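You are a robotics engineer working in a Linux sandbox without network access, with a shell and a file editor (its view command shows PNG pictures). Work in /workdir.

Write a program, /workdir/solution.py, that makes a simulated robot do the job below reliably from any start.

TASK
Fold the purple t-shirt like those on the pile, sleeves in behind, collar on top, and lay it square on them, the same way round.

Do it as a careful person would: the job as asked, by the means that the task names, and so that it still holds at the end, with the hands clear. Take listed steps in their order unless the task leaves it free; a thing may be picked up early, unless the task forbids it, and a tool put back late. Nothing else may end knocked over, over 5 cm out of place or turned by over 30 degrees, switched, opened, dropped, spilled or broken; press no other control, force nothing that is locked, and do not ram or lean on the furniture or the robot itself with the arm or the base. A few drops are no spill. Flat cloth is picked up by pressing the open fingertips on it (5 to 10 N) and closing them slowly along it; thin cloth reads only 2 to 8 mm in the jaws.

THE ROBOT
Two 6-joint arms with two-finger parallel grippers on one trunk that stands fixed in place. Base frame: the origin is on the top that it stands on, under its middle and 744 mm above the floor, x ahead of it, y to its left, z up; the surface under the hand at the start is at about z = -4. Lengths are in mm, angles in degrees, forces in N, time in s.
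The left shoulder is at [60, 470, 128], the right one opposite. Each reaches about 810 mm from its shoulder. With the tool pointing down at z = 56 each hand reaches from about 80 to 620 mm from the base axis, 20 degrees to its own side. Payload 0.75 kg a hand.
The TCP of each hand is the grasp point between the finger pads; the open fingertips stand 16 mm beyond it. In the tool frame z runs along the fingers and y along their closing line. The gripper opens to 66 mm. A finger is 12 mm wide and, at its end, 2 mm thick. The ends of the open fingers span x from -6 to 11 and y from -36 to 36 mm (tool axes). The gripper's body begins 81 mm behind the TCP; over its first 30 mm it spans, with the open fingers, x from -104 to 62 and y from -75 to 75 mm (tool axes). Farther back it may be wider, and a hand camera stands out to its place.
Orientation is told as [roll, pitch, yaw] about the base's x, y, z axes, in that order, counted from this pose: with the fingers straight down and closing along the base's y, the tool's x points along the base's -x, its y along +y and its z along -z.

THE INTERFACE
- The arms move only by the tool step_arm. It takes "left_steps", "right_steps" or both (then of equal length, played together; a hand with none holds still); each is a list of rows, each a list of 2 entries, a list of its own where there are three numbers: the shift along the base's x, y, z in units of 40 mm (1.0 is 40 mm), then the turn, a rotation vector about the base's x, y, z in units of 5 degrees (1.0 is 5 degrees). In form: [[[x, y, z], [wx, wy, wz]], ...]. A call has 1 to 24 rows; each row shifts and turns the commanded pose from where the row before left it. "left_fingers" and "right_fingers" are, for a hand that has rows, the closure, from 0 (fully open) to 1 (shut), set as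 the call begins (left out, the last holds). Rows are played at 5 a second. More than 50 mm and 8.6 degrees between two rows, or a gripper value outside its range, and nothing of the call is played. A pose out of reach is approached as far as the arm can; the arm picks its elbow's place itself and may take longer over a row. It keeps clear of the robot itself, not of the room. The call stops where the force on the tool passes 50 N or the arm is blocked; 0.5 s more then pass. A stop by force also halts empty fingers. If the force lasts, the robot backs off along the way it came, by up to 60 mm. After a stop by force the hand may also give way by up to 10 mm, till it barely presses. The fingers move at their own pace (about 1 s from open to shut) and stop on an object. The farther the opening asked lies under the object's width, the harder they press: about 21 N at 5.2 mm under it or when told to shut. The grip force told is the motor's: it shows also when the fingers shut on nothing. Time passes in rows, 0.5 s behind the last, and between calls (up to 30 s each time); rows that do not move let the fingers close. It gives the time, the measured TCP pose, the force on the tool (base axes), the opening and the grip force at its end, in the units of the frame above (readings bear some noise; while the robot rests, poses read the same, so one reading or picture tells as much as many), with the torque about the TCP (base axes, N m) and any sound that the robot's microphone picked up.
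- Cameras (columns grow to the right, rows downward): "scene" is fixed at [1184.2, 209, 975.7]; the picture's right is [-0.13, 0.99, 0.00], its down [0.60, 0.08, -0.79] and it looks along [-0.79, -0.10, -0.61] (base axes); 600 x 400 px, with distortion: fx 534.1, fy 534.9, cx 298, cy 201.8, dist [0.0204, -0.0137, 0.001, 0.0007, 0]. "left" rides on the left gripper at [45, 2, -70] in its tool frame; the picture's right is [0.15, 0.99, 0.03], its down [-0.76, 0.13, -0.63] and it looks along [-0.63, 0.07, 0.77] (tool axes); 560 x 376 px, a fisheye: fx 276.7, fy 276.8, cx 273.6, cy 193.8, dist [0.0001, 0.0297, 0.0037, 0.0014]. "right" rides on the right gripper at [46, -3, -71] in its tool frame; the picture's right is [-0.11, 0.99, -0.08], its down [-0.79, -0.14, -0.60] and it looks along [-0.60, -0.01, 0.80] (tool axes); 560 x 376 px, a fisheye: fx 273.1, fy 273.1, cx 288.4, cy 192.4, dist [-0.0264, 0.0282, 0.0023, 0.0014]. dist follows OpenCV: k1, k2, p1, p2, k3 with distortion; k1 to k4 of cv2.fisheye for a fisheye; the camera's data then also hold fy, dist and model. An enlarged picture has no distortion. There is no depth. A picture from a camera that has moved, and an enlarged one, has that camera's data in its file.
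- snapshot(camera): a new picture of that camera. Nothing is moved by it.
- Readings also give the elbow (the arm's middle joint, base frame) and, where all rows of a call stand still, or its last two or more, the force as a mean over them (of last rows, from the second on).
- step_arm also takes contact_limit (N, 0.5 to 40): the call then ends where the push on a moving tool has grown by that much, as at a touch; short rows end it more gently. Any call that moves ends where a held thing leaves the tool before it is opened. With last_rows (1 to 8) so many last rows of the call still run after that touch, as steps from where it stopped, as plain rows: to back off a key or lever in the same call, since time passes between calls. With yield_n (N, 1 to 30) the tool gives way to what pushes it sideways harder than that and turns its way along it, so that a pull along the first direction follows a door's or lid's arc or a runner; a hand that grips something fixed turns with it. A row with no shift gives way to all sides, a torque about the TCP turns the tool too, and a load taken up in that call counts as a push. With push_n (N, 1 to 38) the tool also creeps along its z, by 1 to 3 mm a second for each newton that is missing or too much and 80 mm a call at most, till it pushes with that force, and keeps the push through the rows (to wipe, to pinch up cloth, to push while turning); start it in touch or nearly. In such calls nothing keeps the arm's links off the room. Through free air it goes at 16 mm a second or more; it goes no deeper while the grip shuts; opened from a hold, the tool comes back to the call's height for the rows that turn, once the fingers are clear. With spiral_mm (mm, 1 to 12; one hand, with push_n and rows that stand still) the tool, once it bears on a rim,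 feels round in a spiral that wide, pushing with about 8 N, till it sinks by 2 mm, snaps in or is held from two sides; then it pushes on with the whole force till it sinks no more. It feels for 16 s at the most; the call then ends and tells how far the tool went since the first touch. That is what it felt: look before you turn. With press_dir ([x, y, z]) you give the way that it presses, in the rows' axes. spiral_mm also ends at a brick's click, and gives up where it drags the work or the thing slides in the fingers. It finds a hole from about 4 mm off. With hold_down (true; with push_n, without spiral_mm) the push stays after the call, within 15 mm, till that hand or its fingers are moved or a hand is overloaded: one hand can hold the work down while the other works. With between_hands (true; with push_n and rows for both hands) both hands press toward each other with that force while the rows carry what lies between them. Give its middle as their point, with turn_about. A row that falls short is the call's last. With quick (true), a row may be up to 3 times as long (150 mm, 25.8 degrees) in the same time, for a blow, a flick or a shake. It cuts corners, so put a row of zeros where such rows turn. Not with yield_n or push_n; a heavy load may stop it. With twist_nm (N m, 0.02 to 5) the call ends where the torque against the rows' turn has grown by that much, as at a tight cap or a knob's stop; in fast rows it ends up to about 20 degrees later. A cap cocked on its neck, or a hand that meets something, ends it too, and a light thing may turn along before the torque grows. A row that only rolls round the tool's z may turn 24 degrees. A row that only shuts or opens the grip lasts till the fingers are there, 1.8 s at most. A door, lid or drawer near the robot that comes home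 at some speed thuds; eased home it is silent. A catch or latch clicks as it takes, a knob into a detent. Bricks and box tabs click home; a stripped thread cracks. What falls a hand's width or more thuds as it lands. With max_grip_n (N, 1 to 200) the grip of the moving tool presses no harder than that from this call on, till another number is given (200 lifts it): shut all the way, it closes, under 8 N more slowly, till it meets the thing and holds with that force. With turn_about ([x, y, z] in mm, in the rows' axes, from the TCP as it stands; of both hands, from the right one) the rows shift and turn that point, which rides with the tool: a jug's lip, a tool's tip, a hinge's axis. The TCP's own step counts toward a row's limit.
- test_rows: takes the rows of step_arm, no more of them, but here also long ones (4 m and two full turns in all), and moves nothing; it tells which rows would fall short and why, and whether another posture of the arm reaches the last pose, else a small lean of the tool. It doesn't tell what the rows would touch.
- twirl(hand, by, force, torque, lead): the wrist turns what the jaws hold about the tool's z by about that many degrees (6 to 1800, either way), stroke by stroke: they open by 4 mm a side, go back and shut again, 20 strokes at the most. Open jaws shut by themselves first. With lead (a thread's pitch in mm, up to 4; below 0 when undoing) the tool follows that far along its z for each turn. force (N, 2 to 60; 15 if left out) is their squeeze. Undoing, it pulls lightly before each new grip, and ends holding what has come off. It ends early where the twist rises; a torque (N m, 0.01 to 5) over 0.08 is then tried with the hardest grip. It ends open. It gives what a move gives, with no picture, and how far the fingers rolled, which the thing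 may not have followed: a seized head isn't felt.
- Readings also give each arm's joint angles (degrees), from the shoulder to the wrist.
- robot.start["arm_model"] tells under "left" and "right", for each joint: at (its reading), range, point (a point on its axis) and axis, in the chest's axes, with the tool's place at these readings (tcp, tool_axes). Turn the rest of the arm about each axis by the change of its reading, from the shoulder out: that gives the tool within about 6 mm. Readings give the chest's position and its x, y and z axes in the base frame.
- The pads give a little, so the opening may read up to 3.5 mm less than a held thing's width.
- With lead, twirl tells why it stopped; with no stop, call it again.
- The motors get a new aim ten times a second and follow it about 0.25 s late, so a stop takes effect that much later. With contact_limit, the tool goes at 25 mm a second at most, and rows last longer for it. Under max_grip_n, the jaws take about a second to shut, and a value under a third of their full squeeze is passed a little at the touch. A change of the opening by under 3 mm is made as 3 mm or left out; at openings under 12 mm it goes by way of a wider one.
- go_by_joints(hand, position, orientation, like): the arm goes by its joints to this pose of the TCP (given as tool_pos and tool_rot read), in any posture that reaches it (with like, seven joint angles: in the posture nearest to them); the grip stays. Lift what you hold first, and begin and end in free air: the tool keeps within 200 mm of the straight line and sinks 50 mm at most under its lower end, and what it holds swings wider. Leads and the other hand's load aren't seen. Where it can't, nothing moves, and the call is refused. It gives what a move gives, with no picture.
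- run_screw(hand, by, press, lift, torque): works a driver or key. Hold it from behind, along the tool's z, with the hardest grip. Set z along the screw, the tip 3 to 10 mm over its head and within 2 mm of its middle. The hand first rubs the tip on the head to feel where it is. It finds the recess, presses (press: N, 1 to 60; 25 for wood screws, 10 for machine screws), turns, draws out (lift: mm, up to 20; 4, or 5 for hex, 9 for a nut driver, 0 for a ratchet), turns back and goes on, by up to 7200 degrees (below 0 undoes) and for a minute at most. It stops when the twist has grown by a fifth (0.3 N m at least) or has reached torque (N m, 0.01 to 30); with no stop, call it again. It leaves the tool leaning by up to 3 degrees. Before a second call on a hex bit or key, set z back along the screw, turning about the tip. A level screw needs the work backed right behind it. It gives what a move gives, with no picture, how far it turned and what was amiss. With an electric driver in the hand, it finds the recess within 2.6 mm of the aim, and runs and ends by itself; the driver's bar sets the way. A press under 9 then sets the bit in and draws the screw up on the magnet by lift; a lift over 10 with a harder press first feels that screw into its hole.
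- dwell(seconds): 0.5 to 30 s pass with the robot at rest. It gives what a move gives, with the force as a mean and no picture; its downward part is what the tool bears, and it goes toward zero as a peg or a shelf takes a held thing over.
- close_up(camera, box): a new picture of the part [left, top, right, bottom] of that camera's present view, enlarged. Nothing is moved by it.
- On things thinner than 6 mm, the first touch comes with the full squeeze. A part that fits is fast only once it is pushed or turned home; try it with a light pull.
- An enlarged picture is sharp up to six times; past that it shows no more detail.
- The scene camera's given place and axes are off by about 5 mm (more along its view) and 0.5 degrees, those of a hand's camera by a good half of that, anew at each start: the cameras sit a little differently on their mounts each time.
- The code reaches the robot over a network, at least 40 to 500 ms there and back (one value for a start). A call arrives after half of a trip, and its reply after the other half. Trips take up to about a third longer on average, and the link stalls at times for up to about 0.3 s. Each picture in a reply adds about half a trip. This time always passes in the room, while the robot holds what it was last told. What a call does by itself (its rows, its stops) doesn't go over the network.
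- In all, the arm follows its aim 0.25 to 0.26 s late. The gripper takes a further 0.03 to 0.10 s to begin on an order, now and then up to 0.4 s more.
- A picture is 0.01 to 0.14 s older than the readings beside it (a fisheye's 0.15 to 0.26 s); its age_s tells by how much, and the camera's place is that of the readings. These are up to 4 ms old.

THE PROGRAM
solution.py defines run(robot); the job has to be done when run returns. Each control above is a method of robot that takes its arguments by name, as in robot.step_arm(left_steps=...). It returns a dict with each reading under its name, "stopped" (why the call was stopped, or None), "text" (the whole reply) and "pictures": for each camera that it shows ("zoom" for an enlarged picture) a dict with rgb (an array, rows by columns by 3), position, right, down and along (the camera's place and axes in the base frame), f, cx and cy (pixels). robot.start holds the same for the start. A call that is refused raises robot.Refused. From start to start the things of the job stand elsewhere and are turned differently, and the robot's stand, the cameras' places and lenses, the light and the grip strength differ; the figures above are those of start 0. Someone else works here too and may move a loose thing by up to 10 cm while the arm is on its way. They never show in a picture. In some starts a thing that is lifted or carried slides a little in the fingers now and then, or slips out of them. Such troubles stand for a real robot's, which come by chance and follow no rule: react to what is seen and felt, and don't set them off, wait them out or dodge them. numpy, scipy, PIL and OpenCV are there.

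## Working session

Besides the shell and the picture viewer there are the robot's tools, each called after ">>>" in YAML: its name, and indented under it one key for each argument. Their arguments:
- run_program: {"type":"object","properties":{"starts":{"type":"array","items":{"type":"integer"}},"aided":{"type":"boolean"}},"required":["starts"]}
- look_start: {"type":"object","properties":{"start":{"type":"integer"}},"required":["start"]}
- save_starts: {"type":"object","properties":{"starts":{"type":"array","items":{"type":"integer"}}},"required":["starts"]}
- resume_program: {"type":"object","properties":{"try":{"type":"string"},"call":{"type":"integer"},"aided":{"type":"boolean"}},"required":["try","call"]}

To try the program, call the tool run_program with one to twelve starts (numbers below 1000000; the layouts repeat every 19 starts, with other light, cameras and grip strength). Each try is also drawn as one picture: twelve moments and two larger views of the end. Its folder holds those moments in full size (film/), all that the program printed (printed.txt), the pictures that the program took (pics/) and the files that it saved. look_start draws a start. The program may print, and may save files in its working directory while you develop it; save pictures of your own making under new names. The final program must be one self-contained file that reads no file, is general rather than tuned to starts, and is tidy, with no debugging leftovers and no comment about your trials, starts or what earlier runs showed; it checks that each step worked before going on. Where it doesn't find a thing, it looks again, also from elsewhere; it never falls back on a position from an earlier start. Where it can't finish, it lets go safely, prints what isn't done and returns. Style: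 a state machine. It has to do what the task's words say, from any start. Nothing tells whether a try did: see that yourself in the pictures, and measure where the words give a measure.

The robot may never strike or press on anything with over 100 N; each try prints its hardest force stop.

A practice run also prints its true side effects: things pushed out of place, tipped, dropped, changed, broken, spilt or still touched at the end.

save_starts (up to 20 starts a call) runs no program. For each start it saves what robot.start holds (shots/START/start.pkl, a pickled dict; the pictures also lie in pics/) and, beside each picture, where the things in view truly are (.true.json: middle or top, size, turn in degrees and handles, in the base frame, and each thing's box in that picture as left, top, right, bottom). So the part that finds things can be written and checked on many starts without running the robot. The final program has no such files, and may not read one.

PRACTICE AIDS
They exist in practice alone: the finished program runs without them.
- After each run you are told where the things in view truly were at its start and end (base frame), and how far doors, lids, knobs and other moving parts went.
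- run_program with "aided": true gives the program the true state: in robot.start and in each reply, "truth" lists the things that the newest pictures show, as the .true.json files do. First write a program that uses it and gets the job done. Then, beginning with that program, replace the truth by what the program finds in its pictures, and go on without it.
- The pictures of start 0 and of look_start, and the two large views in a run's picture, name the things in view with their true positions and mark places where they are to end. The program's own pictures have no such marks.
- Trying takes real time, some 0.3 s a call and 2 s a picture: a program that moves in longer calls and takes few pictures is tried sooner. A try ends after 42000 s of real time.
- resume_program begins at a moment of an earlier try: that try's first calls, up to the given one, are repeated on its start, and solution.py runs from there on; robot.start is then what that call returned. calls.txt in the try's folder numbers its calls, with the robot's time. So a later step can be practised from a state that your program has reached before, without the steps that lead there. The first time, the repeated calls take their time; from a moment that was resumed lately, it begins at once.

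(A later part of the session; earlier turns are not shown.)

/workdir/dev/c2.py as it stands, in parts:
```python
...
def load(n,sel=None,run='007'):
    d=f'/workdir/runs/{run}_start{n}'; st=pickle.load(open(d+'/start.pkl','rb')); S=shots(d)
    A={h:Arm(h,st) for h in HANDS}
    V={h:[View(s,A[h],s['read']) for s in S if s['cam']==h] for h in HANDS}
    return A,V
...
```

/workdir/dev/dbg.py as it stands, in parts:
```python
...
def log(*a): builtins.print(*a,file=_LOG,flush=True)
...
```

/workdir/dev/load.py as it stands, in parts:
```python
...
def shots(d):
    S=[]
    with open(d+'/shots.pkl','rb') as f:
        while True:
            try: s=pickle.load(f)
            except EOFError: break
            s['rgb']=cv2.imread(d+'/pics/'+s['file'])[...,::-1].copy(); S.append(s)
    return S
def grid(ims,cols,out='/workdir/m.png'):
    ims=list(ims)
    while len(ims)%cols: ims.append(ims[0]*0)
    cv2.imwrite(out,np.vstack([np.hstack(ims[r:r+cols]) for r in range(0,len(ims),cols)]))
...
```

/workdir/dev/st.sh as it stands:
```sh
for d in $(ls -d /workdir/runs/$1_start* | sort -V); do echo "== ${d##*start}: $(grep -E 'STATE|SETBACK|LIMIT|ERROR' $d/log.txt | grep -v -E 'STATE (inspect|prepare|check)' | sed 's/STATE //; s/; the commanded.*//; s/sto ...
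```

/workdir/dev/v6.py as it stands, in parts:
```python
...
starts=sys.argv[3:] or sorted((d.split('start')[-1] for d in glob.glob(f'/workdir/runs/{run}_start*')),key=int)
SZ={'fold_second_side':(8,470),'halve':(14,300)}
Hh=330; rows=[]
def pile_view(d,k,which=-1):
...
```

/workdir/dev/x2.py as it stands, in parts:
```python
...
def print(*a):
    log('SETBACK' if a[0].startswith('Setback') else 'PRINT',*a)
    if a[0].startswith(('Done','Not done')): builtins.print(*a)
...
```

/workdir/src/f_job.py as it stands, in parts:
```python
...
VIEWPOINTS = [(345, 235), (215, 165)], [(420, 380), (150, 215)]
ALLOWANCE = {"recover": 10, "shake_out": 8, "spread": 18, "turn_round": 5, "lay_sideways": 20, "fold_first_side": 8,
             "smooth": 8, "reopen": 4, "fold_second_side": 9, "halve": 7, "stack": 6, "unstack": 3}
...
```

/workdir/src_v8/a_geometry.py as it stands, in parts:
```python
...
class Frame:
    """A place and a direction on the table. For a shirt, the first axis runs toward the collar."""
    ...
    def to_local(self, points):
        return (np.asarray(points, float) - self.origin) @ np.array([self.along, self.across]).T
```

>>> run_program:
  starts: [209,210,211,212,213,214,215,216,217,218,220,221]
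  aided: true

```text
start 209: the program ran to its end; ended at 646 s after 442 calls; force stops 0; side effects: none; picture: runs/026_start209/film.png
truly, at the start (base frame, mm): purple t-shirt middle [264.0, -166.0, 21.0], its own corners (two of the hem, then the upper outer ends) [[248.0, -156.0, -3.0], [271.0, -219.0, -3.0], [286.0, -259.0, 1.0], [213.0, -81.0, -4.0]], the middle of its top edge [243.0, -279.0, -3.0], 24% lying open; folded t-shirt middle [265.0, 314.0, 27.0], turned 81.0 degrees; folded t-shirt middle [255.0, 316.0, 6.0], turned 78.0 degrees
truly, at the end (base frame, mm): purple t-shirt middle [201.0, -84.0, 4.0], its own corners (two of the hem, then the upper outer ends) [[152.0, 140.0, 3.0], [229.0, 138.0, 6.0], [180.0, -178.0, 7.0], [251.0, -189.0, 4.0]], the middle of its top edge [203.0, -283.0, -2.0], 50% lying open; folded t-shirt middle [281.0, 312.0, 27.0], turned 84.0 degrees; folded t-shirt middle [270.0, 315.0, 6.0], turned 81.0 degrees
Not done: the purple t-shirt is not folded and not on the pile (wall).

start 210: the program ran to its end; ended at 571 s after 366 calls; force stops 0; side effects: none; picture: runs/026_start210/film.png
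truly, at the start (base frame, mm): purple t-shirt middle [240.0, 282.0, 19.0], its own corners (two of the hem, then the upper outer ends) [[258.0, 274.0, -6.0], [227.0, 334.0, -6.0], [208.0, 371.0, -2.0], [301.0, 204.0, -6.0]], the middle of its top edge [247.0, 397.0, -6.0], 24% lying open; folded t-shirt middle [141.0, -242.0, 24.0], turned -113.0 degrees; folded t-shirt middle [150.0, -242.0, 3.0], turned -116.0 degrees
truly, at the end (base frame, mm): purple t-shirt middle [134.0, -250.0, 49.0], its own corners (two of the hem, then the upper outer ends) [[210.0, -243.0, 44.0], [159.0, -315.0, 56.0], [186.0, -230.0, 55.0], [169.0, -273.0, 50.0]], the middle of its top edge [240.0, -304.0, 32.0], 30% lying open; folded t-shirt middle [141.0, -242.0, 24.0], turned -113.0 degrees; folded t-shirt middle [150.0, -242.0, 3.0], turned -116.0 degrees
Done: the purple t-shirt lies folded on the pile.

start 211: the program ran to its end; ended at 665 s after 487 calls; force stops 0; side effects: none; picture: runs/026_start211/film.png
truly, at the start (base frame, mm): purple t-shirt middle [217.0, -180.0, 21.0], its own corners (two of the hem, then the upper outer ends) [[199.0, -176.0, -3.0], [241.0, -228.0, -3.0], [268.0, -261.0, 1.0], [141.0, -117.0, -3.0]], the middle of its top edge [234.0, -294.0, -3.0], 24% lying open; folded t-shirt middle [170.0, 257.0, 27.0], turned 96.0 degrees; folded t-shirt middle [161.0, 254.0, 6.0], turned 93.0 degrees
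truly, at the end (base frame, mm): purple t-shirt middle [154.0, -138.0, 3.0], its own corners (two of the hem, then the upper outer ends) [[116.0, 74.0, 3.0], [212.0, 85.0, 7.0], [124.0, -233.0, 7.0], [186.0, -235.0, 1.0]], the middle of its top edge [155.0, -325.0, -1.0], 53% lying open; folded t-shirt middle [170.0, 257.0, 27.0], turned 96.0 degrees; folded t-shirt middle [161.0, 254.0, 6.0], turned 93.0 degrees
Not done: the purple t-shirt is not folded and not on the pile (wall).

start 212: the program ran to its end; ended at 610 s after 406 calls; force stops 0; side effects: none; picture: runs/026_start212/film.png
truly, at the start (base frame, mm): purple t-shirt middle [229.0, -240.0, 21.0], its own corners (two of the hem, then the upper outer ends) [[213.0, -229.0, -3.0], [234.0, -293.0, -3.0], [247.0, -333.0, 1.0], [180.0, -154.0, -4.0]], the middle of its top edge [205.0, -352.0, -3.0], 24% lying open; folded t-shirt middle [250.0, 224.0, 27.0], turned 71.0 degrees; folded t-shirt middle [240.0, 225.0, 6.0], turned 68.0 degrees
truly, at the end (base frame, mm): purple t-shirt middle [250.0, 225.0, 50.0], its own corners (two of the hem, then the upper outer ends) [[168.0, 172.0, 39.0], [230.0, 323.0, 47.0], [209.0, 249.0, 49.0], [163.0, 226.0, 51.0]], the middle of its top edge [149.0, 276.0, 38.0], 32% lying open; folded t-shirt middle [250.0, 224.0, 27.0], turned 71.0 degrees; folded t-shirt middle [240.0, 225.0, 6.0], turned 68.0 degrees
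Done: the purple t-shirt lies folded on the pile.

start 213: the program ran to its end; ended at 727 s after 551 calls; force stops 0; side effects: none; picture: runs/026_start213/film.png
truly, at the start (base frame, mm): purple t-shirt middle [282.0, -137.0, 21.0], its own corners (two of the hem, then the upper outer ends) [[267.0, -125.0, -4.0], [283.0, -190.0, -4.0], [293.0, -231.0, 0.0], [239.0, -47.0, -4.0]], the middle of its top edge [249.0, -247.0, -4.0], 24% lying open; folded t-shirt middle [183.0, 228.0, 26.0], turned 95.0 degrees; folded t-shirt middle [171.0, 220.0, 5.0], turned 93.0 degrees
truly, at the end (base frame, mm): purple t-shirt middle [214.0, -164.0, 2.0], its own corners (two of the hem, then the upper outer ends) [[162.0, 21.0, 1.0], [281.0, 50.0, -3.0], [409.0, -227.0, -3.0], [237.0, -248.0, 7.0]], the middle of its top edge [209.0, -361.0, -3.0], 66% lying open; folded t-shirt middle [183.0, 228.0, 26.0], turned 96.0 degrees; folded t-shirt middle [171.0, 220.0, 5.0], turned 93.0 degrees
Not done: the purple t-shirt is not folded and not on the pile (wall).

start 214: the program ran to its end; ended at 310 s after 221 calls; force stops 0; side effects: none; picture: runs/026_start214/film.png
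truly, at the start (base frame, mm): purple t-shirt middle [174.0, 154.0, 17.0], its own corners (two of the hem, then the upper outer ends) [[192.0, 147.0, -8.0], [161.0, 206.0, -8.0], [141.0, 243.0, -4.0], [236.0, 77.0, -8.0]], the middle of its top edge [180.0, 269.0, -8.0], 24% lying open; folded t-shirt middle [77.0, -209.0, 22.0], turned -115.0 degrees
truly, at the end (base frame, mm): purple t-shirt middle [65.0, -197.0, 46.0], its own corners (two of the hem, then the upper outer ends) [[133.0, -181.0, 43.0], [126.0, -288.0, 39.0], [116.0, -180.0, 58.0], [94.0, -232.0, 43.0]], the middle of its top edge [178.0, -238.0, 34.0], 30% lying open; folded t-shirt middle [77.0, -209.0, 22.0], turned -115.0 degrees; folded t-shirt middle [87.0, -208.0, 1.0], turned -117.0 degrees
Done: the purple t-shirt lies folded on the pile.

start 215: the program ran to its end; ended at 739 s after 441 calls; force stops 0; side effects: none; picture: runs/026_start215/film.png
truly, at the start (base frame, mm): purple t-shirt middle [210.0, 207.0, 23.0], its own corners (two of the hem, then the upper outer ends) [[228.0, 201.0, -2.0], [192.0, 257.0, -2.0], [169.0, 292.0, 2.0], [279.0, 136.0, -2.0]], the middle of its top edge [206.0, 322.0, -2.0], 24% lying open; folded t-shirt middle [288.0, -322.0, 28.0], turned -68.0 degrees; folded t-shirt middle [296.0, -309.0, 7.0], turned -71.0 degrees
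truly, at the end (base frame, mm): purple t-shirt middle [273.0, -322.0, 54.0], its own corners (two of the hem, then the upper outer ends) [[314.0, -235.0, 44.0], [361.0, -355.0, 40.0], [303.0, -261.0, 66.0], [307.0, -336.0, 44.0]], the middle of its top edge [392.0, -288.0, 40.0], 28% lying open; folded t-shirt middle [288.0, -322.0, 28.0], turned -68.0 degrees; folded t-shirt middle [296.0, -309.0, 7.0], turned -71.0 degrees
Done: the purple t-shirt lies folded on the pile.

start 216: the program ran to its end; ended at 634 s after 410 calls; force stops 0; side effects: none; picture: runs/026_start216/film.png
truly, at the start (base frame, mm): purple t-shirt middle [225.0, 194.0, 24.0], its own corners (two of the hem, then the upper outer ends) [[244.0, 190.0, 0.0], [202.0, 243.0, 0.0], [176.0, 275.0, 4.0], [300.0, 130.0, 0.0]], the middle of its top edge [210.0, 308.0, 0.0], 24% lying open; folded t-shirt middle [309.0, -325.0, 30.0], turned -56.0 degrees; folded t-shirt middle [315.0, -320.0, 9.0], turned -59.0 degrees
truly, at the end (base frame, mm): purple t-shirt middle [306.0, -326.0, 52.0], its own corners (two of the hem, then the upper outer ends) [[298.0, -214.0, 6.0], [376.0, -338.0, 50.0], [331.0, -296.0, 52.0], [338.0, -260.0, 56.0]], the middle of its top edge [424.0, -286.0, 36.0], 35% lying open; folded t-shirt middle [309.0, -325.0, 30.0], turned -56.0 degrees; folded t-shirt middle [315.0, -320.0, 9.0], turned -59.0 degrees
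Done: the purple t-shirt lies folded on the pile.

start 217: the program ran to its end; ended at 773 s after 442 calls; force stops 0; side effects: none; picture: runs/026_start217/film.png
truly, at the start (base frame, mm): purple t-shirt middle [112.0, -152.0, 25.0], its own corners (two of the hem, then the upper outer ends) [[99.0, -138.0, 0.0], [105.0, -205.0, 1.0], [109.0, -247.0, 5.0], [85.0, -57.0, 0.0]], the middle of its top edge [62.0, -256.0, 1.0], 24% lying open; folded t-shirt middle [123.0, 239.0, 30.0], turned 107.0 degrees; folded t-shirt middle [114.0, 233.0, 9.0], turned 104.0 degrees
truly, at the end (base frame, mm): purple t-shirt middle [180.0, -47.0, 14.0], its own corners (two of the hem, then the upper outer ends) [[101.0, -133.0, 30.0], [243.0, -149.0, 24.0], [182.0, -60.0, 26.0], [216.0, -65.0, 9.0]], the middle of its top edge [185.0, -160.0, 1.0], 27% lying open; folded t-shirt middle [136.0, 243.0, 30.0], turned 110.0 degrees; folded t-shirt middle [114.0, 234.0, 9.0], turned 105.0 degrees
Not done: the purple t-shirt is not folded and not on the pile (wall).

start 218: the program ran to its end; ended at 651 s after 412 calls; force stops 0; side effects: none; picture: runs/026_start218/film.png
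truly, at the start (base frame, mm): purple t-shirt middle [216.0, -266.0, 16.0], its own corners (two of the hem, then the upper outer ends) [[198.0, -259.0, -9.0], [231.0, -317.0, -8.0], [252.0, -354.0, -4.0], [151.0, -191.0, -9.0]], the middle of its top edge [214.0, -381.0, -8.0], 24% lying open; folded t-shirt middle [168.0, 229.0, 21.0], turned 113.0 degrees; folded t-shirt middle [160.0, 217.0, 0.0], turned 110.0 degrees
truly, at the end (base frame, mm): purple t-shirt middle [172.0, 234.0, 46.0], its own corners (two of the hem, then the upper outer ends) [[145.0, 116.0, 45.0], [73.0, 245.0, 41.0], [158.0, 205.0, 40.0], [129.0, 267.0, 51.0]], the middle of its top edge [61.0, 210.0, 33.0], 28% lying open; folded t-shirt middle [168.0, 229.0, 21.0], turned 113.0 degrees; folded t-shirt middle [160.0, 217.0, 0.0], turned 110.0 degrees
Done: the purple t-shirt lies folded on the pile.

start 220: the program ran to its end; ended at 337 s after 189 calls; force stops 0; side effects: none; picture: runs/026_start220/film.png
truly, at the start (base frame, mm): purple t-shirt middle [223.0, -90.0, 21.0], its own corners (two of the hem, then the upper outer ends) [[205.0, -82.0, -4.0], [236.0, -142.0, -3.0], [256.0, -179.0, 1.0], [161.0, -13.0, -4.0]], the middle of its top edge [216.0, -205.0, -3.0], 24% lying open; folded t-shirt middle [272.0, 290.0, 26.0], turned 107.0 degrees; folded t-shirt middle [262.0, 277.0, 5.0], turned 104.0 degrees
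truly, at the end (base frame, mm): purple t-shirt middle [278.0, 296.0, 51.0], its own corners (two of the hem, then the upper outer ends) [[248.0, 198.0, 38.0], [201.0, 325.0, 45.0], [266.0, 259.0, 56.0], [213.0, 301.0, 57.0]], the middle of its top edge [165.0, 260.0, 38.0], 29% lying open; folded t-shirt middle [272.0, 290.0, 26.0], turned 107.0 degrees; folded t-shirt middle [262.0, 277.0, 5.0], turned 104.0 degrees
Done: the purple t-shirt lies folded on the pile.

start 221: the program ran to its end; ended at 613 s after 411 calls; force stops 0; side effects: none; picture: runs/026_start221/film.png
truly, at the start (base frame, mm): purple t-shirt middle [118.0, -214.0, 17.0], its own corners (two of the hem, then the upper outer ends) [[99.0, -213.0, -7.0], [150.0, -256.0, -7.0], [183.0, -283.0, -3.0], [31.0, -166.0, -8.0]], the middle of its top edge [157.0, -322.0, -7.0], 24% lying open; folded t-shirt middle [115.0, 228.0, 23.0], turned 95.0 degrees; folded t-shirt middle [103.0, 221.0, 2.0], turned 92.0 degrees
truly, at the end (base frame, mm): purple t-shirt middle [239.0, -125.0, 21.0], its own corners (two of the hem, then the upper outer ends) [[219.0, -15.0, 17.0], [240.0, -70.0, 7.0], [177.0, -196.0, -7.0], [265.0, -216.0, 38.0]], the middle of its top edge [311.0, -126.0, 1.0], 23% lying open; folded t-shirt middle [115.0, 228.0, 23.0], turned 95.0 degrees; folded t-shirt middle [103.0, 221.0, 2.0], turned 92.0 degrees
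Not done: the purple t-shirt is not folded and not on the pile (wall).
```

```bash
cd /workdir/dev; sh st.sh 026 | sed 's/lay_sideways/LS/g; s/fold_first_side/F1/g; s/fold_second_side/F2/g; s/SETBACK Setback in//g' | cut -c1-600; for d in ../runs/026_start*; do echo ${d##*start}; grep 'CHECK edge' $d/log.txt; done; cat v6.py
```

```text
== 209: spread;LS;LS;F1;LS;F1;F2;halve;stack;unstack;spread;spread;LS;LS;LS;LS;F1;F2;LIMIT check_strip;
== 210: spread;LS;F1;F2;halve;stack;unstack;spread;spread;spread;LS;F1;F2;halve;stack;
== 211: spread;LS;LS;F1;LS;F1;F2;halve;stack;unstack;spread;spread;spread;LS;LS;F1;LS;F1;F2;LIMIT check_strip;
== 212: spread;LS;LS;F1;F2;halve;stack;unstack;spread;spread;LS;LS;F1;F2;halve;stack;
== 213: spread;LS;LS;F1;F2;halve;stack; stack: the left hand holds no cloth;recover;stack;unstack;spread;spread;spread;LS;LS;LS;F1;smooth;LS;F1;smooth;F2;reopen;LIMIT check_first_side;
== 214: spread;LS;LS;LS;F1;F2;halve;stack;
== 215: spread;LS;LS;LS;F1;LS;F1;F2;halve;stack;unstack;spread;LS;LS;F1;F2;halve;stack;
== 216: spread;LS;LS;LS;F1;F2;halve;stack;unstack;spread;spread;LS;F1;F2;halve;stack;
== 217: spread;LS;LS;F1;F2;halve;stack;unstack;spread;spread;LS;LS;F1;smooth;LS;F1;smooth;F2;halve;LIMIT check_packet;
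== 218: spread;LS;LS;F1;LS;F1;F2;halve;stack;unstack;spread;LS;F1;F2;halve;stack;
== 220: spread;LS;LS;F1;F2;halve;stack;
== 221: spread;LS;LS;F1;F2;halve;stack;unstack;spread;spread;spread;LS;spread;spread; spread: a pose was out of reach;recover; recover: a pose was out of reach;recover;spread;shake_out;LIMIT check_shirt;
209
CHECK edge=16 size=28 turned=6 sticking=7 print=6 print's=120 collar=-3 BAD
210
CHECK edge=33 size=47 turned=2 sticking=23 print=14 print's=125 collar=9 BAD
CHECK edge=28 size=32 turned=2 sticking=6 print=-7 print's=131 collar=-3 BAD
211
CHECK edge=23 size=42 turned=0 sticking=8 print=9 print's=117 collar=15 BAD
212
CHECK edge=22 size=29 turned=-1 sticking=6 print=5 print's=116 collar=3 BAD
CHECK edge=25 size=45 turned=1 sticking=10 print=4 print's=120 collar=-15 BAD
213
CHECK edge=20 size=32 turned=-8 sticking=6 print=7 print's=129 collar=3 BAD
214
CHECK edge=17 size=23 turned=4 sticking=6 print=-4 print's=128 collar=0 ok
215
CHECK edge=45 size=61 turned=-1 sticking=12 print=-28 print's=129 collar=-30 BAD
CHECK edge=11 size=16 turned=-1 sticking=5 print=-21 print's=132 collar=-6 ok
216
CHECK edge=19 size=34 turned=-1 sticking=14 print=-11 print's=135 collar=-9 BAD
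CHECK edge=36 size=66 turned=-9 sticking=21 print=-31 print's=126 collar=-15 BAD
217
CHECK edge=19 size=33 turned=2 sticking=4 print=16 print's=113 collar=12 BAD
218
CHECK edge=18 size=36 turned=-5 sticking=11 print=12 print's=135 collar=15 BAD
CHECK edge=12 size=18 turned=1 sticking=13 print=-18 print's=116 collar=-21 ok
220
CHECK edge=12 size=19 turned=2 sticking=6 print=12 print's=119 collar=-6 ok
221
CHECK edge=30 size=41 turned=-0 sticking=18 print=15 print's=119 collar=24 BAD
"""v6.py RUN scale [starts]: strip, packet, close look at the pile (with the true pile)"""
from load import *
import os
run,k=sys.argv[1],float(sys.argv[2])
starts=sys.argv[3:] or sorted((d.split('start')[-1] for d in glob.glob(f'/workdir/runs/{run}_start*')),key=int)
SZ={'fold_second_side':(8,470),'halve':(14,300)}
Hh=330; rows=[]
def pile_view(d,k,which=-1):
    st=pickle.load(open(d+'/start.pkl','rb')); E=pickle.load(open(d+'/errors.pkl','rb'))
    S=[s for s in shots(d) if s['cam']!='scene' and not s['tag'] and 'check_stack' in s['who']]
    n=len(np.arange(-165,165,1/k))
    if not S: return np.zeros((n,n,3),np.uint8)
    s=S[which]; A=Arm(s['cam'],st); A.errors=E[s['cam']]; V=HandView(s,A,s['read'])
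    P=max((t for t in s['truth'] if 'folded' in t['name']),key=lambda t:t['centre'][2]); T=[t for t in s['truth'] if 'purple' in t['name']][0]
    F=Frame(P['centre'],P['yaw']+90); a=-np.arange(-165,165,1/k); loc=np.stack(np.meshgrid(a,a,indexing='ij'),-1)
    im=(np.nan_to_num(sample(V.colours,V.project(at_height(F.to_table(loc),P['centre'][2]+22))))[...,::-1]*300).clip(0,255).astype(np.uint8).copy()
    px=lambda p:tuple(((165-np.asarray(p)[::-1])*k).round().astype(int).tolist())
    cv2.rectangle(im,px([114.5,94.5]),px([-114.5,-94.5]),(0,255,0),1)
    for i,p in enumerate(T['own_corners']+[T['neck']]): cv2.circle(im,px(F.to_local(p[:2])),3,[(0,0,255),(0,160,255),(255,0,0),(255,200,0),(0,200,0)][i],-1)
    cv2.putText(im,'%d/%d'%(T['centre'][2]-P['centre'][2]-11,T['top_z']-P['centre'][2]-11),(3,13),0,.45,(0,0,230),1)
    return im
for s in starts:
    d=f'/workdir/runs/{run}_start{s}'; L=looks(d); ims=[]
    for t in SZ:
        z,w=SZ[t]; c=[x for x in L if x[2:]==t]
        if not c: ims.append(np.zeros((len(np.arange(0,Hh,1/k)),len(np.arange(0,w,1/k)),3),np.uint8)); continue
        V,T=L[c[int(os.environ.get("W",-1))]]; O=Overhead(V,TABLE_Z+z); P=GRID[O.shirt()]; m=np.round((P.min(0)+P.max(0))/2)
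        C=Canvas(O,k,(m[0]-Hh/2,m[0]+Hh/2),(m[1]-w/2,m[1]+w/2),300); C.truth(T); ims.append(C.im)
        if t!='halve': C.text(s+' '+' '.join(str(v) for v in eval(open(d+'/log.txt').readline()).values()))
    ims.append(pile_view(d,k))
    h=min(i.shape[0] for i in ims); rows.append(np.hstack([i[:h] for i in ims]))
h,w=min(r.shape[0] for r in rows),min(r.shape[1] for r in rows)
grid([r[:h,:w] for r in rows],max(1,2000//w))
```

```bash
cd /workdir/dev && cat > v9.py <<'E'
"""v9.py RUN [starts]: every look at the stack: scene zoom + top view"""
from load import *
src=open('v6.py').read(); exec(src[src.index('def pile_view'):src.index('for s in starts')])
run=sys.argv[1]; k=float(os.environ.get('K',.72)); ims=[]
for s in sys.argv[2:] or sorted((d.split('start')[-1] for d in glob.glob(f'/workdir/runs/{run}_start*')),key=int):
    d=f'/workdir/runs/{run}_start{s}'; Z=[x for x in shots(d) if x['zoom'] and 'check_stack' in x['who']]
    for i,z in enumerate(Z):
        t=pile_view(d,k,i); h=t.shape[0]; im=cv2.resize(z['rgb'][...,::-1],(h*3//2,h),interpolation=cv2.INTER_AREA)[:,h//5:-h//5]; im=(im*1.35).clip(0,255).astype(np.uint8)
        cv2.putText(im,f'{s}.{i}',(3,13),0,.5,(0,255,255),1); ims.append(np.hstack([im,t[:,h//14:-h//14]]))
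grid(ims,2000//ims[0].shape[1])
E
python v9.py 026; for d in ../runs/026_start*; do echo ${d##*start} $(grep -B1 -E 'CHECK (edge|length|width)' $d/log.txt | grep init | sed 's/.*(array(\[//; s/\]).*/ |/; s/\.[0-9 ]//g' | tr -d '\n'); done
```

```text
209 434, 179 |208, 189 |210, 193 |
210 424, 180 |211, 188 |228, 203 |427, 187 |210, 188 |221, 205 |
211 427, 189 |204, 190 |210, 213 |
212 431, 179 |207, 181 |215, 202 |432, 174 |210, 179 |219, 211 |
213 430, 178 |215, 179 |216, 180 |227, 196 |413, 146 |
214 427., 185|212, 184 |223, 196 |
215 423, 180 |209, 188 |216, 223 |420, 175 |204, 184 |219, 189 |
216 428, 181 |211, 184 |220, 198 |421, 183 |210, 191 |225, 224 |
217 429, 190 |204, 193 |215, 211 |420, 179 |
218 418, 185 |211, 184 |220, 205 |416, 169 |202, 167 |213, 183 |
220 429, 174 |212, 184 |219, 191 |
221 429, 184 |207, 194 |213, 201 |
```

View /workdir/m.png

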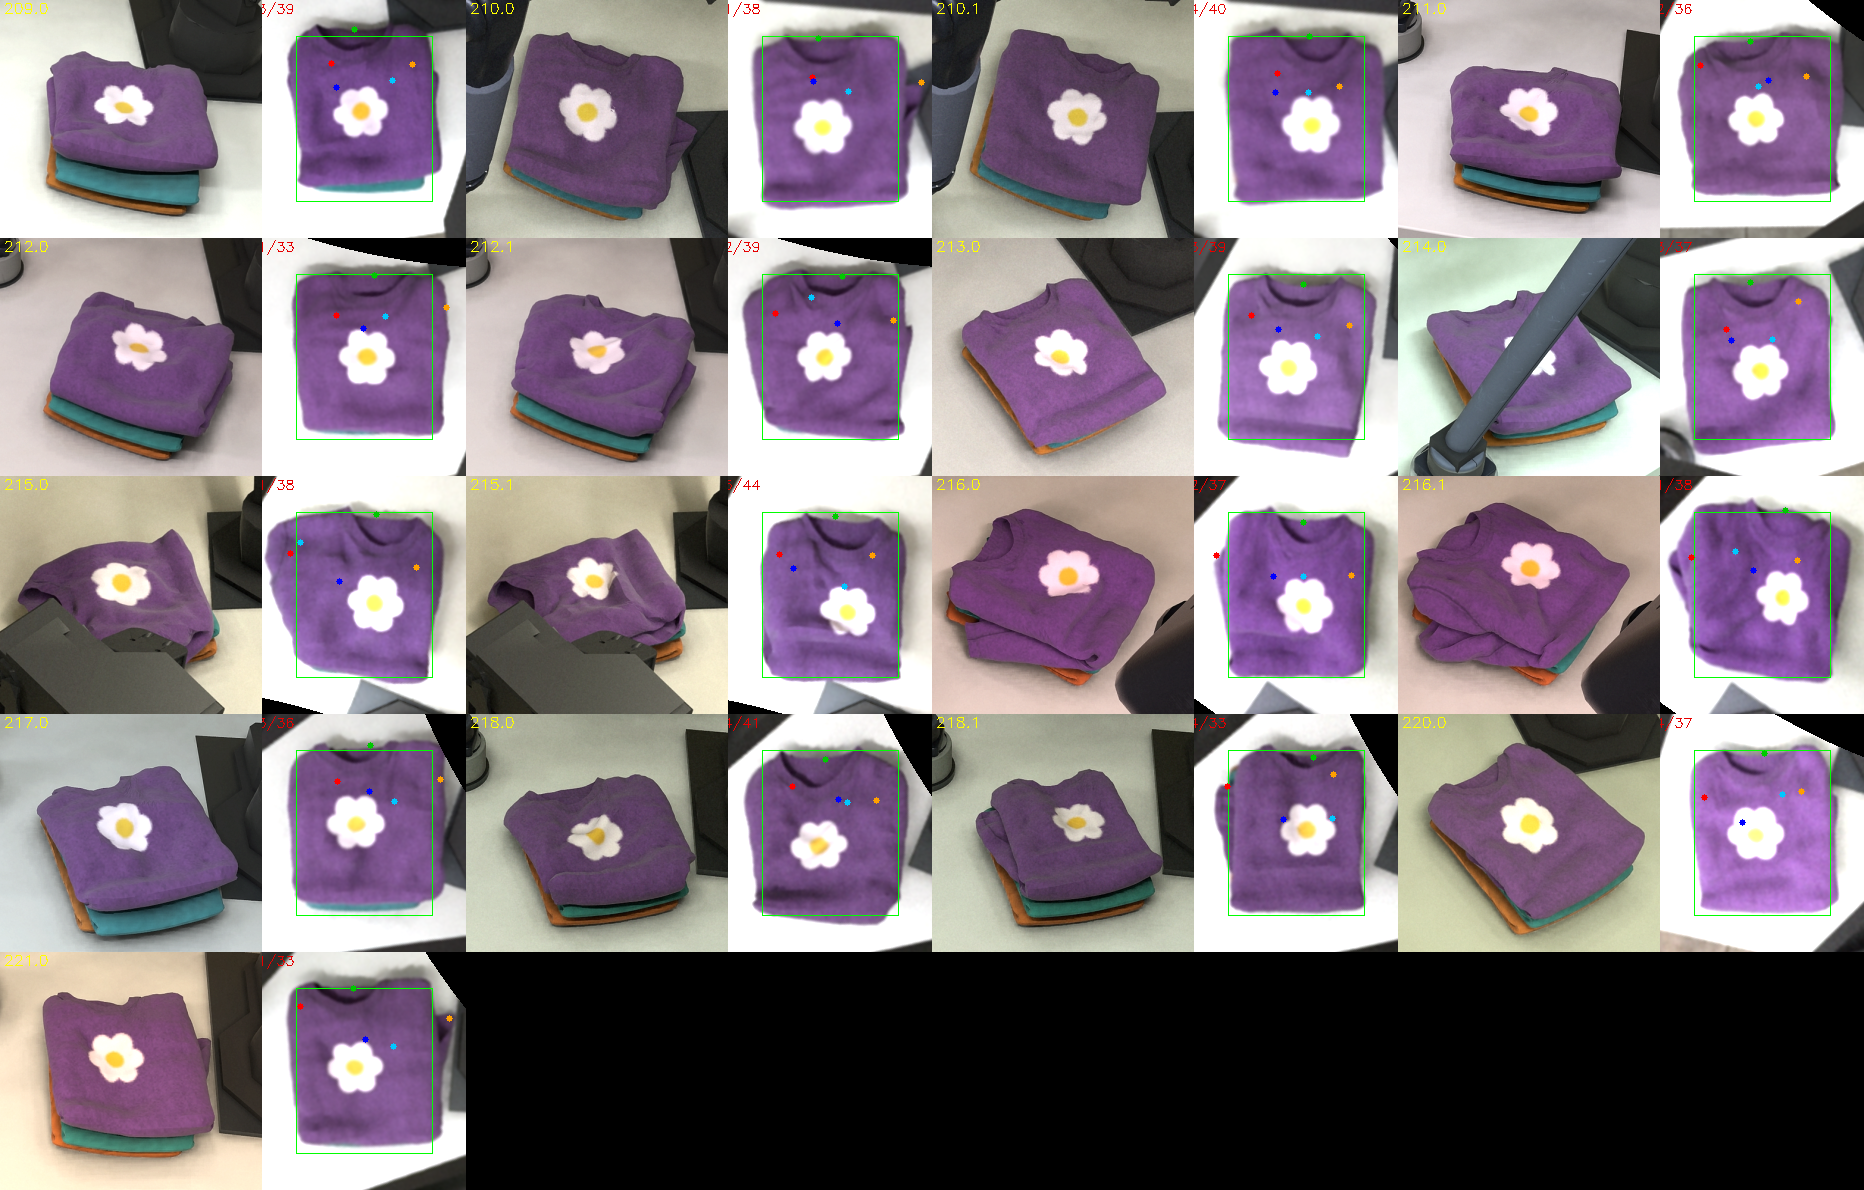

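```bash
cd /workdir/dev && cat > t28.py <<'E'
"""lateral places (toward second-fold side +) of hem corners & sleeve tips & neck at strip / packet / pile"""
from load import *
import re
run=sys.argv[1]; ALL=[]
for d in sorted(glob.glob(f'/workdir/runs/{run}_start*')):
    st=None; ob=None; row=[]; right=None; k=0
    fin=[s for s in (lambda f:[pickle.load(f) for _ in iter(lambda:f.peek(1)[:1],b'')])(open(d+'/shots.pkl','rb')) if s['cam']!='scene' and not s['tag'] and 'check_stack' in s['who']]
    for l in open(d+'/log.txt'):
        if l.startswith('STATE'): st=l.split()[1]
        if '__init__ (array' in l:
            ob=eval(l[12:],{'array':np.array})
            if right is None: right=ob[1][1]<0
        T=None
        if l.startswith('LOOK') and st in('check_strip','check_packet') and '{' in l: T=eval(l[l.index('{'):])
        if l.startswith('CHECK edge'): T=[t for t in fin[k]['truth'] if 'purple' in t['name']][0]; k+=1
        if T:
            F=Frame(ob[1],ob[2]); P=F.to_local(np.array(T['own_corners']+[T['neck']])[:,:2]); sg=(1 if right else -1)
            if st=='check_strip': row=[]; o=np.argsort(sg*P[:2,1]); o=[o[0],o[1],2+o[0],2+o[1],4]
            row.append(np.r_[ob[0][1],sg*P[o,1]])
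            if st=='check_stack':
                if len(row)>3: row=[row[0]]+row[-2:]
                pr=sg*float(re.search(r'print=(\S+)',l)[1])
                print(d[-3:],' | '.join(' '.join('%4d'%v for v in r) for r in row),'print %d'%pr,'hem along',(P[o[:2],0]-ob[0][0]/2).round()); ALL.append(np.r_[np.ravel(row),pr])
print('mean',np.mean(ALL,0).round()); print('std',np.std(ALL,0).round())
E
python t28.py 026; W=0 python v6.py 026 0.6
```

```text
209  179  -23   32  -29   44    3 |  189  -28   34  -28   51    5 |  193  -41   69  -37   41   -5 print -6 hem along [-43. -54.]
210  180  -39   30  -18   47    8 |  188  -50   27  -19   49   12 |  203 -126   25  -23   24   14 print 14 hem along [-63. -50.]
210  187  -45   41  -17   60    0 |  188  -52   52  -17   60    3 |  205  -47   37   -4   41   -8 print -7 hem along [-68. -46.]
211  189  -47   32  -23   44   -7 |  190  -45   67  -23   44  -10 |  213  -85   61    8   -5  -15 print -9 hem along [-32. -49.]
212  179  -26   37  -31   50    4 |  181  -15   49  -33   50    3 |  202  -47  104   -9   21    4 print -5 hem along [-55. -43.]
212  174  -37   31  -12   55   13 |  179  -32   39  -16   52   10 |  211  -71   91   14  -21   21 print -4 hem along [-50. -62.]
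213  178  -28   22  -35   51    7 |  180  -33   38  -36   50   11 |  196  -67   69  -27   26    0 print -7 hem along [-51. -48.]
214  185  -45   36  -13   54   15 |  184  -46   48  -22   49    9 |  196  -65   37  -23   32    0 print -4 hem along [-29. -59.]
215  180  -37   35   -3   53    5 |  188  -42   46   -5   54    5 |  223  -84   89   76   21  -28 print -28 hem along [-66. -51.]
215  175  -51   58  -15   58    3 |  184  -57   62  -14   63    5 |  189  -53   75  -16   55   -2 print -21 hem along [-45. -46.]
216  181  -40   29  -24   53    8 |  184  -44   37  -26   50    6 |  198  -76  111  -10   31   -9 print -11 hem along [-79. -53.]
216  183  -32   36  -13   49    9 |  191  -34   58  -13   50   12 |  224  -43  102   43   14  -17 print -31 hem along [-63. -78.]
217  190  -44   45  -19   41   12 |  193  -35   56  -22   42   13 |  211  -40  102    3   37    5 print -16 hem along [-47. -47.]
218  185  -19   44  -24   53    2 |  184  -32   51  -24   53    2 |  205  -51   64   11   24   -9 print -12 hem along [-40. -53.]
218  169  -62   26  -11   58   23 |  167  -68   30  -22   59   30 |  183  -87   59  -13   54   33 print 18 hem along [-38. -29.]
220  174  -43   25  -22   55    7 |  184  -45   35  -28   57   10 |  191  -79   55  -29   28    7 print -12 hem along [-55. -56.]
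221  184  -41   58  -16   50    3 |  194  -51   64  -24   48   -5 |  201  -89  117    0   39  -15 print -15 hem along [-23. -44.]
mean [181. -39.  37. -20.  52.   7. 186. -42.  47. -22.  52.   7. 203. -68.  75.  -2.  28.  -1.  -9.]
std [ 6. 10. 10.  8.  5.  7.  6. 12. 12.  7.  5.  8. 11. 22. 27. 28. 19. 15. 12.]
```

View /workdir/m.png

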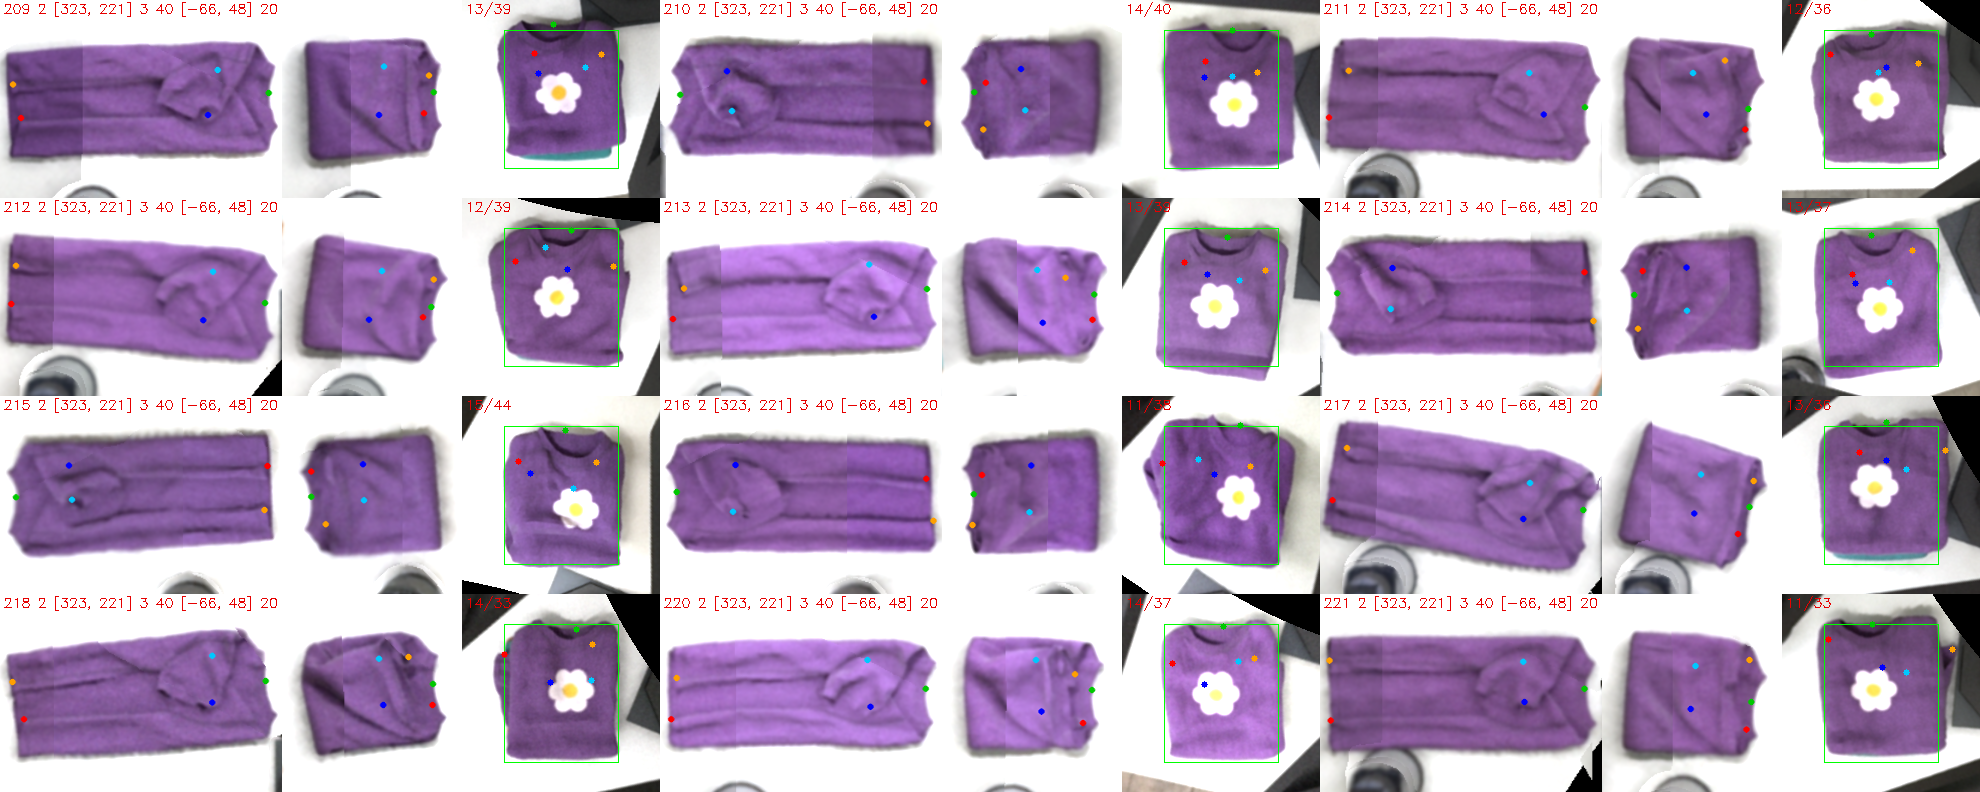

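```bash
cd /workdir/dev && python t28.py 020; sed -n '/def stack/,/def check_stack/p' ../src_v7/f_job.py; for d in ../runs/026_start*; do echo ${d##*start} $(grep -E '^#[0-9]+ _m<stack<' $d/log.txt | grep -o 'g[0-9.]*/' | tr -d 'g/' ); done;  for d in ../runs/020_start*; do echo ${d##*start} $(grep -E '^#[0-9]+ _m<stack<' $d/log.txt | grep -o 'g[0-9.]*/' | tr -d 'g/' ); done
```

```text
190  174  -44   22   -3   52    4 |  176  -51   70  -12   50    0 |  178  -62   68   -8   38  -12 print -5 hem along [-49. -77.]
191  180  -39   42   11   74    0 |  186  -35   48    9   69   -5 |  190  -67   29   -5   60   -3 print -15 hem along [-51. -63.]
192  182  -21   59   -9   55   -5 |  187  -34   75   -9   55   -8 |  201  -57  103    3   40  -20 print -32 hem along [-17. -55.]
195  179  -16   42    0   62    6 |  182  -25   51   -2   57   -1 |  188  -27   37  -13   49    5 print 0 hem along [-32. -32.]
197  188  -37   55    5   40   11 |  194  -45   53    6   38    8 |  204  -55   81   -6   22    0 print -7 hem along [-34. -72.]
198  183  -32   54   17   56   -9 |  186  -38   61   12   54  -11 |  195  -55   53   11   36  -20 print -17 hem along [-33. -47.]
200  179  -34   49    9   50    6 |  184  -32   53    5   51    3 |  189  -42   97    8   47    0 print -15 hem along [-30. -64.]
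201  175  -15   48   19   56    7 |  175  -11   63   11   54    5 |  188  -50   85  -13   41    9 print -13 hem along [-34. -41.]
204  166  -31   48   29   77    3 |  169  -15   63   26   75    0 |  169  -34   77   13   59  -17 print -30 hem along [-24. -71.]
206  181  -43   29    7   52    1 |  186  -45   43    2   51    1 |  184  -59   54   -2   39   -5 print -13 hem along [-61. -39.]
207  164  -19   40   13   57   -2 |  173  -23   59   18   55   -9 |  179  -29   75   36   45  -13 print -23 hem along [-14. -55.]
mean [178. -31.  45.   9.  58.   2. 182. -33.  59.   6.  56.  -2. 188. -49.  70.   2.  44.  -7. -15.]
std [ 7. 10. 11. 11. 10.  6.  7. 12.  9. 11.  9.  6. 10. 13. 22. 14. 10. 10.  9.]
    def stack(self):
        """Lift the folded shirt by its fold and draw it onto the pile, which turns its front up."""
        hands, packet, half = self.hands, self.packet.frame, self.packet.size[0] / 2
        self.note_pile([hands.view_over(self.hem_hand, self.pile.frame.origin)])
        spots, pile = self.corners(self.packet, 24, 24), self.pile.frame
        start, turn = Frame(spots.mean(0), packet.angle), wrap(pile.angle - packet.angle)
        drop, end = 2 * half - 20, VARIANT["end"] - half
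        high = PILE_TOP + drop + 25
        lifted, above = start.to_table([-0.6 * drop, 0]), pile.to_table([end + drop + 5, 0])
        between = np.maximum((lifted + above) / 2, [210, -np.inf])
        places = lifted, (lifted + between) / 2, between, (between + above) / 2, above
        path = [(Frame(start.to_table([-20, 0]), start.angle), 80, 0)]
        path += [(Frame(place, start.angle + turn * i / 4), high, 0) for i, place in enumerate(places)]
        path += [(Frame(pile.to_table([end + along, 0]), start.angle + turn), PILE_TOP + z, lean) for along, z, lean in
                 ((drop, drop - 5, 0), (0.75 * drop, 0.7 * drop, 15), (0.4 * drop, 0.42 * drop, 30), (25, 44, 35), (0, 25, 35))]

        def later(poses):
            return [hands.within_reach(stop) for stop in carried(poses, start, path, 3, 15)]

        order = HANDS if pile.along[0] > 0 else HANDS[::-1]
        _, poses = hands.plan_pinch(dict(zip(order, spots)), dict.fromkeys(HANDS, packet.angle + 180), later, 6)
        hands.pinch(poses, 52, dict.fromkeys(HANDS, -10 * packet.along))
        route, _ = hands.route(later(poses))
        hands.move(route[:4], pace=30)
        hands.check_hold(HANDS)
        self.checkpoint = "check_stack"
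        hands.move(route[4:], pace=[30] * 2 + [18] * 5)
        hands.let_go(HANDS, 36)
        return "check_stack"

    def check_stack(self):
209 5.9 5.6 5.6 5.3 5.6 5.3
210 6.5 5.9 6.3 5.5 6.1 5.5 4.8 5.7 4.6 5.5 4.6 5.5
211 6.2 5.3 5.9 5.3 5.9 5.3
212 6.2 5.5 6.2 5.2 6.2 5.2 6.5 3.1 6.5 3.1 6.0 2.9 6.0 2.9
213 3.3 5.5 3.0 5.2 2.6 5.2
214 6.2 7.0 6.2 6.7 6.2 6.7
215 2.5 6.6 2.2 6.2 2.2 6.4 4.9 4.4 4.1 4.2 4.0 4.2
216 6.0 6.0 5.7 6.0 5.7 6.0 2.7 6.3 2.4 6.3 2.4 6.3
217 5.6 4.5 5.6 4.5 5.2 4.2 5.2 4.2
218 4.4 6.5 4.2 6.3 4.2 6.3 6.1 5.9 6.3 5.3 6.3 5.3
220 6.0 4.1 6.0 3.9 6.0 3.7
221 4.4 5.7 4.2 5.5 4.2 5.7
190 6.9 6.9 6.6 6.9 6.6 6.9
191 6.5 6.0 6.5 5.8 6.5 5.8
192 6.8 6.2 6.8 6.2 6.8 6.5
195 7.0 6.6 7.0 6.3 7.0 6.3
196 5.9 5.3 5.6 5.0 5.6 5.0
197 9.2 5.9 9.0 6.2 9.0 6.4
198 6.8 6.6 6.8 6.6 6.8 6.6
200 6.6 6.8 6.5 6.8 6.5 6.8
201 6.8 7.2 6.8 7.2 6.8 7.2
204 7.8 7.5 7.5 6.9 7.5 6.9
206 6.4 6.7 6.1 6.7 6.1 6.7
207 8.4 6.1 8.1 5.8 8.1 5.8
```

```bash
cd /workdir/dev && sed -i "s/(3,13),0,.45,(0,0,230),1)/(24,13),0,.45,(0,0,230),1)/" v6.py && python v9.py 020
```

```text
(no output)
```

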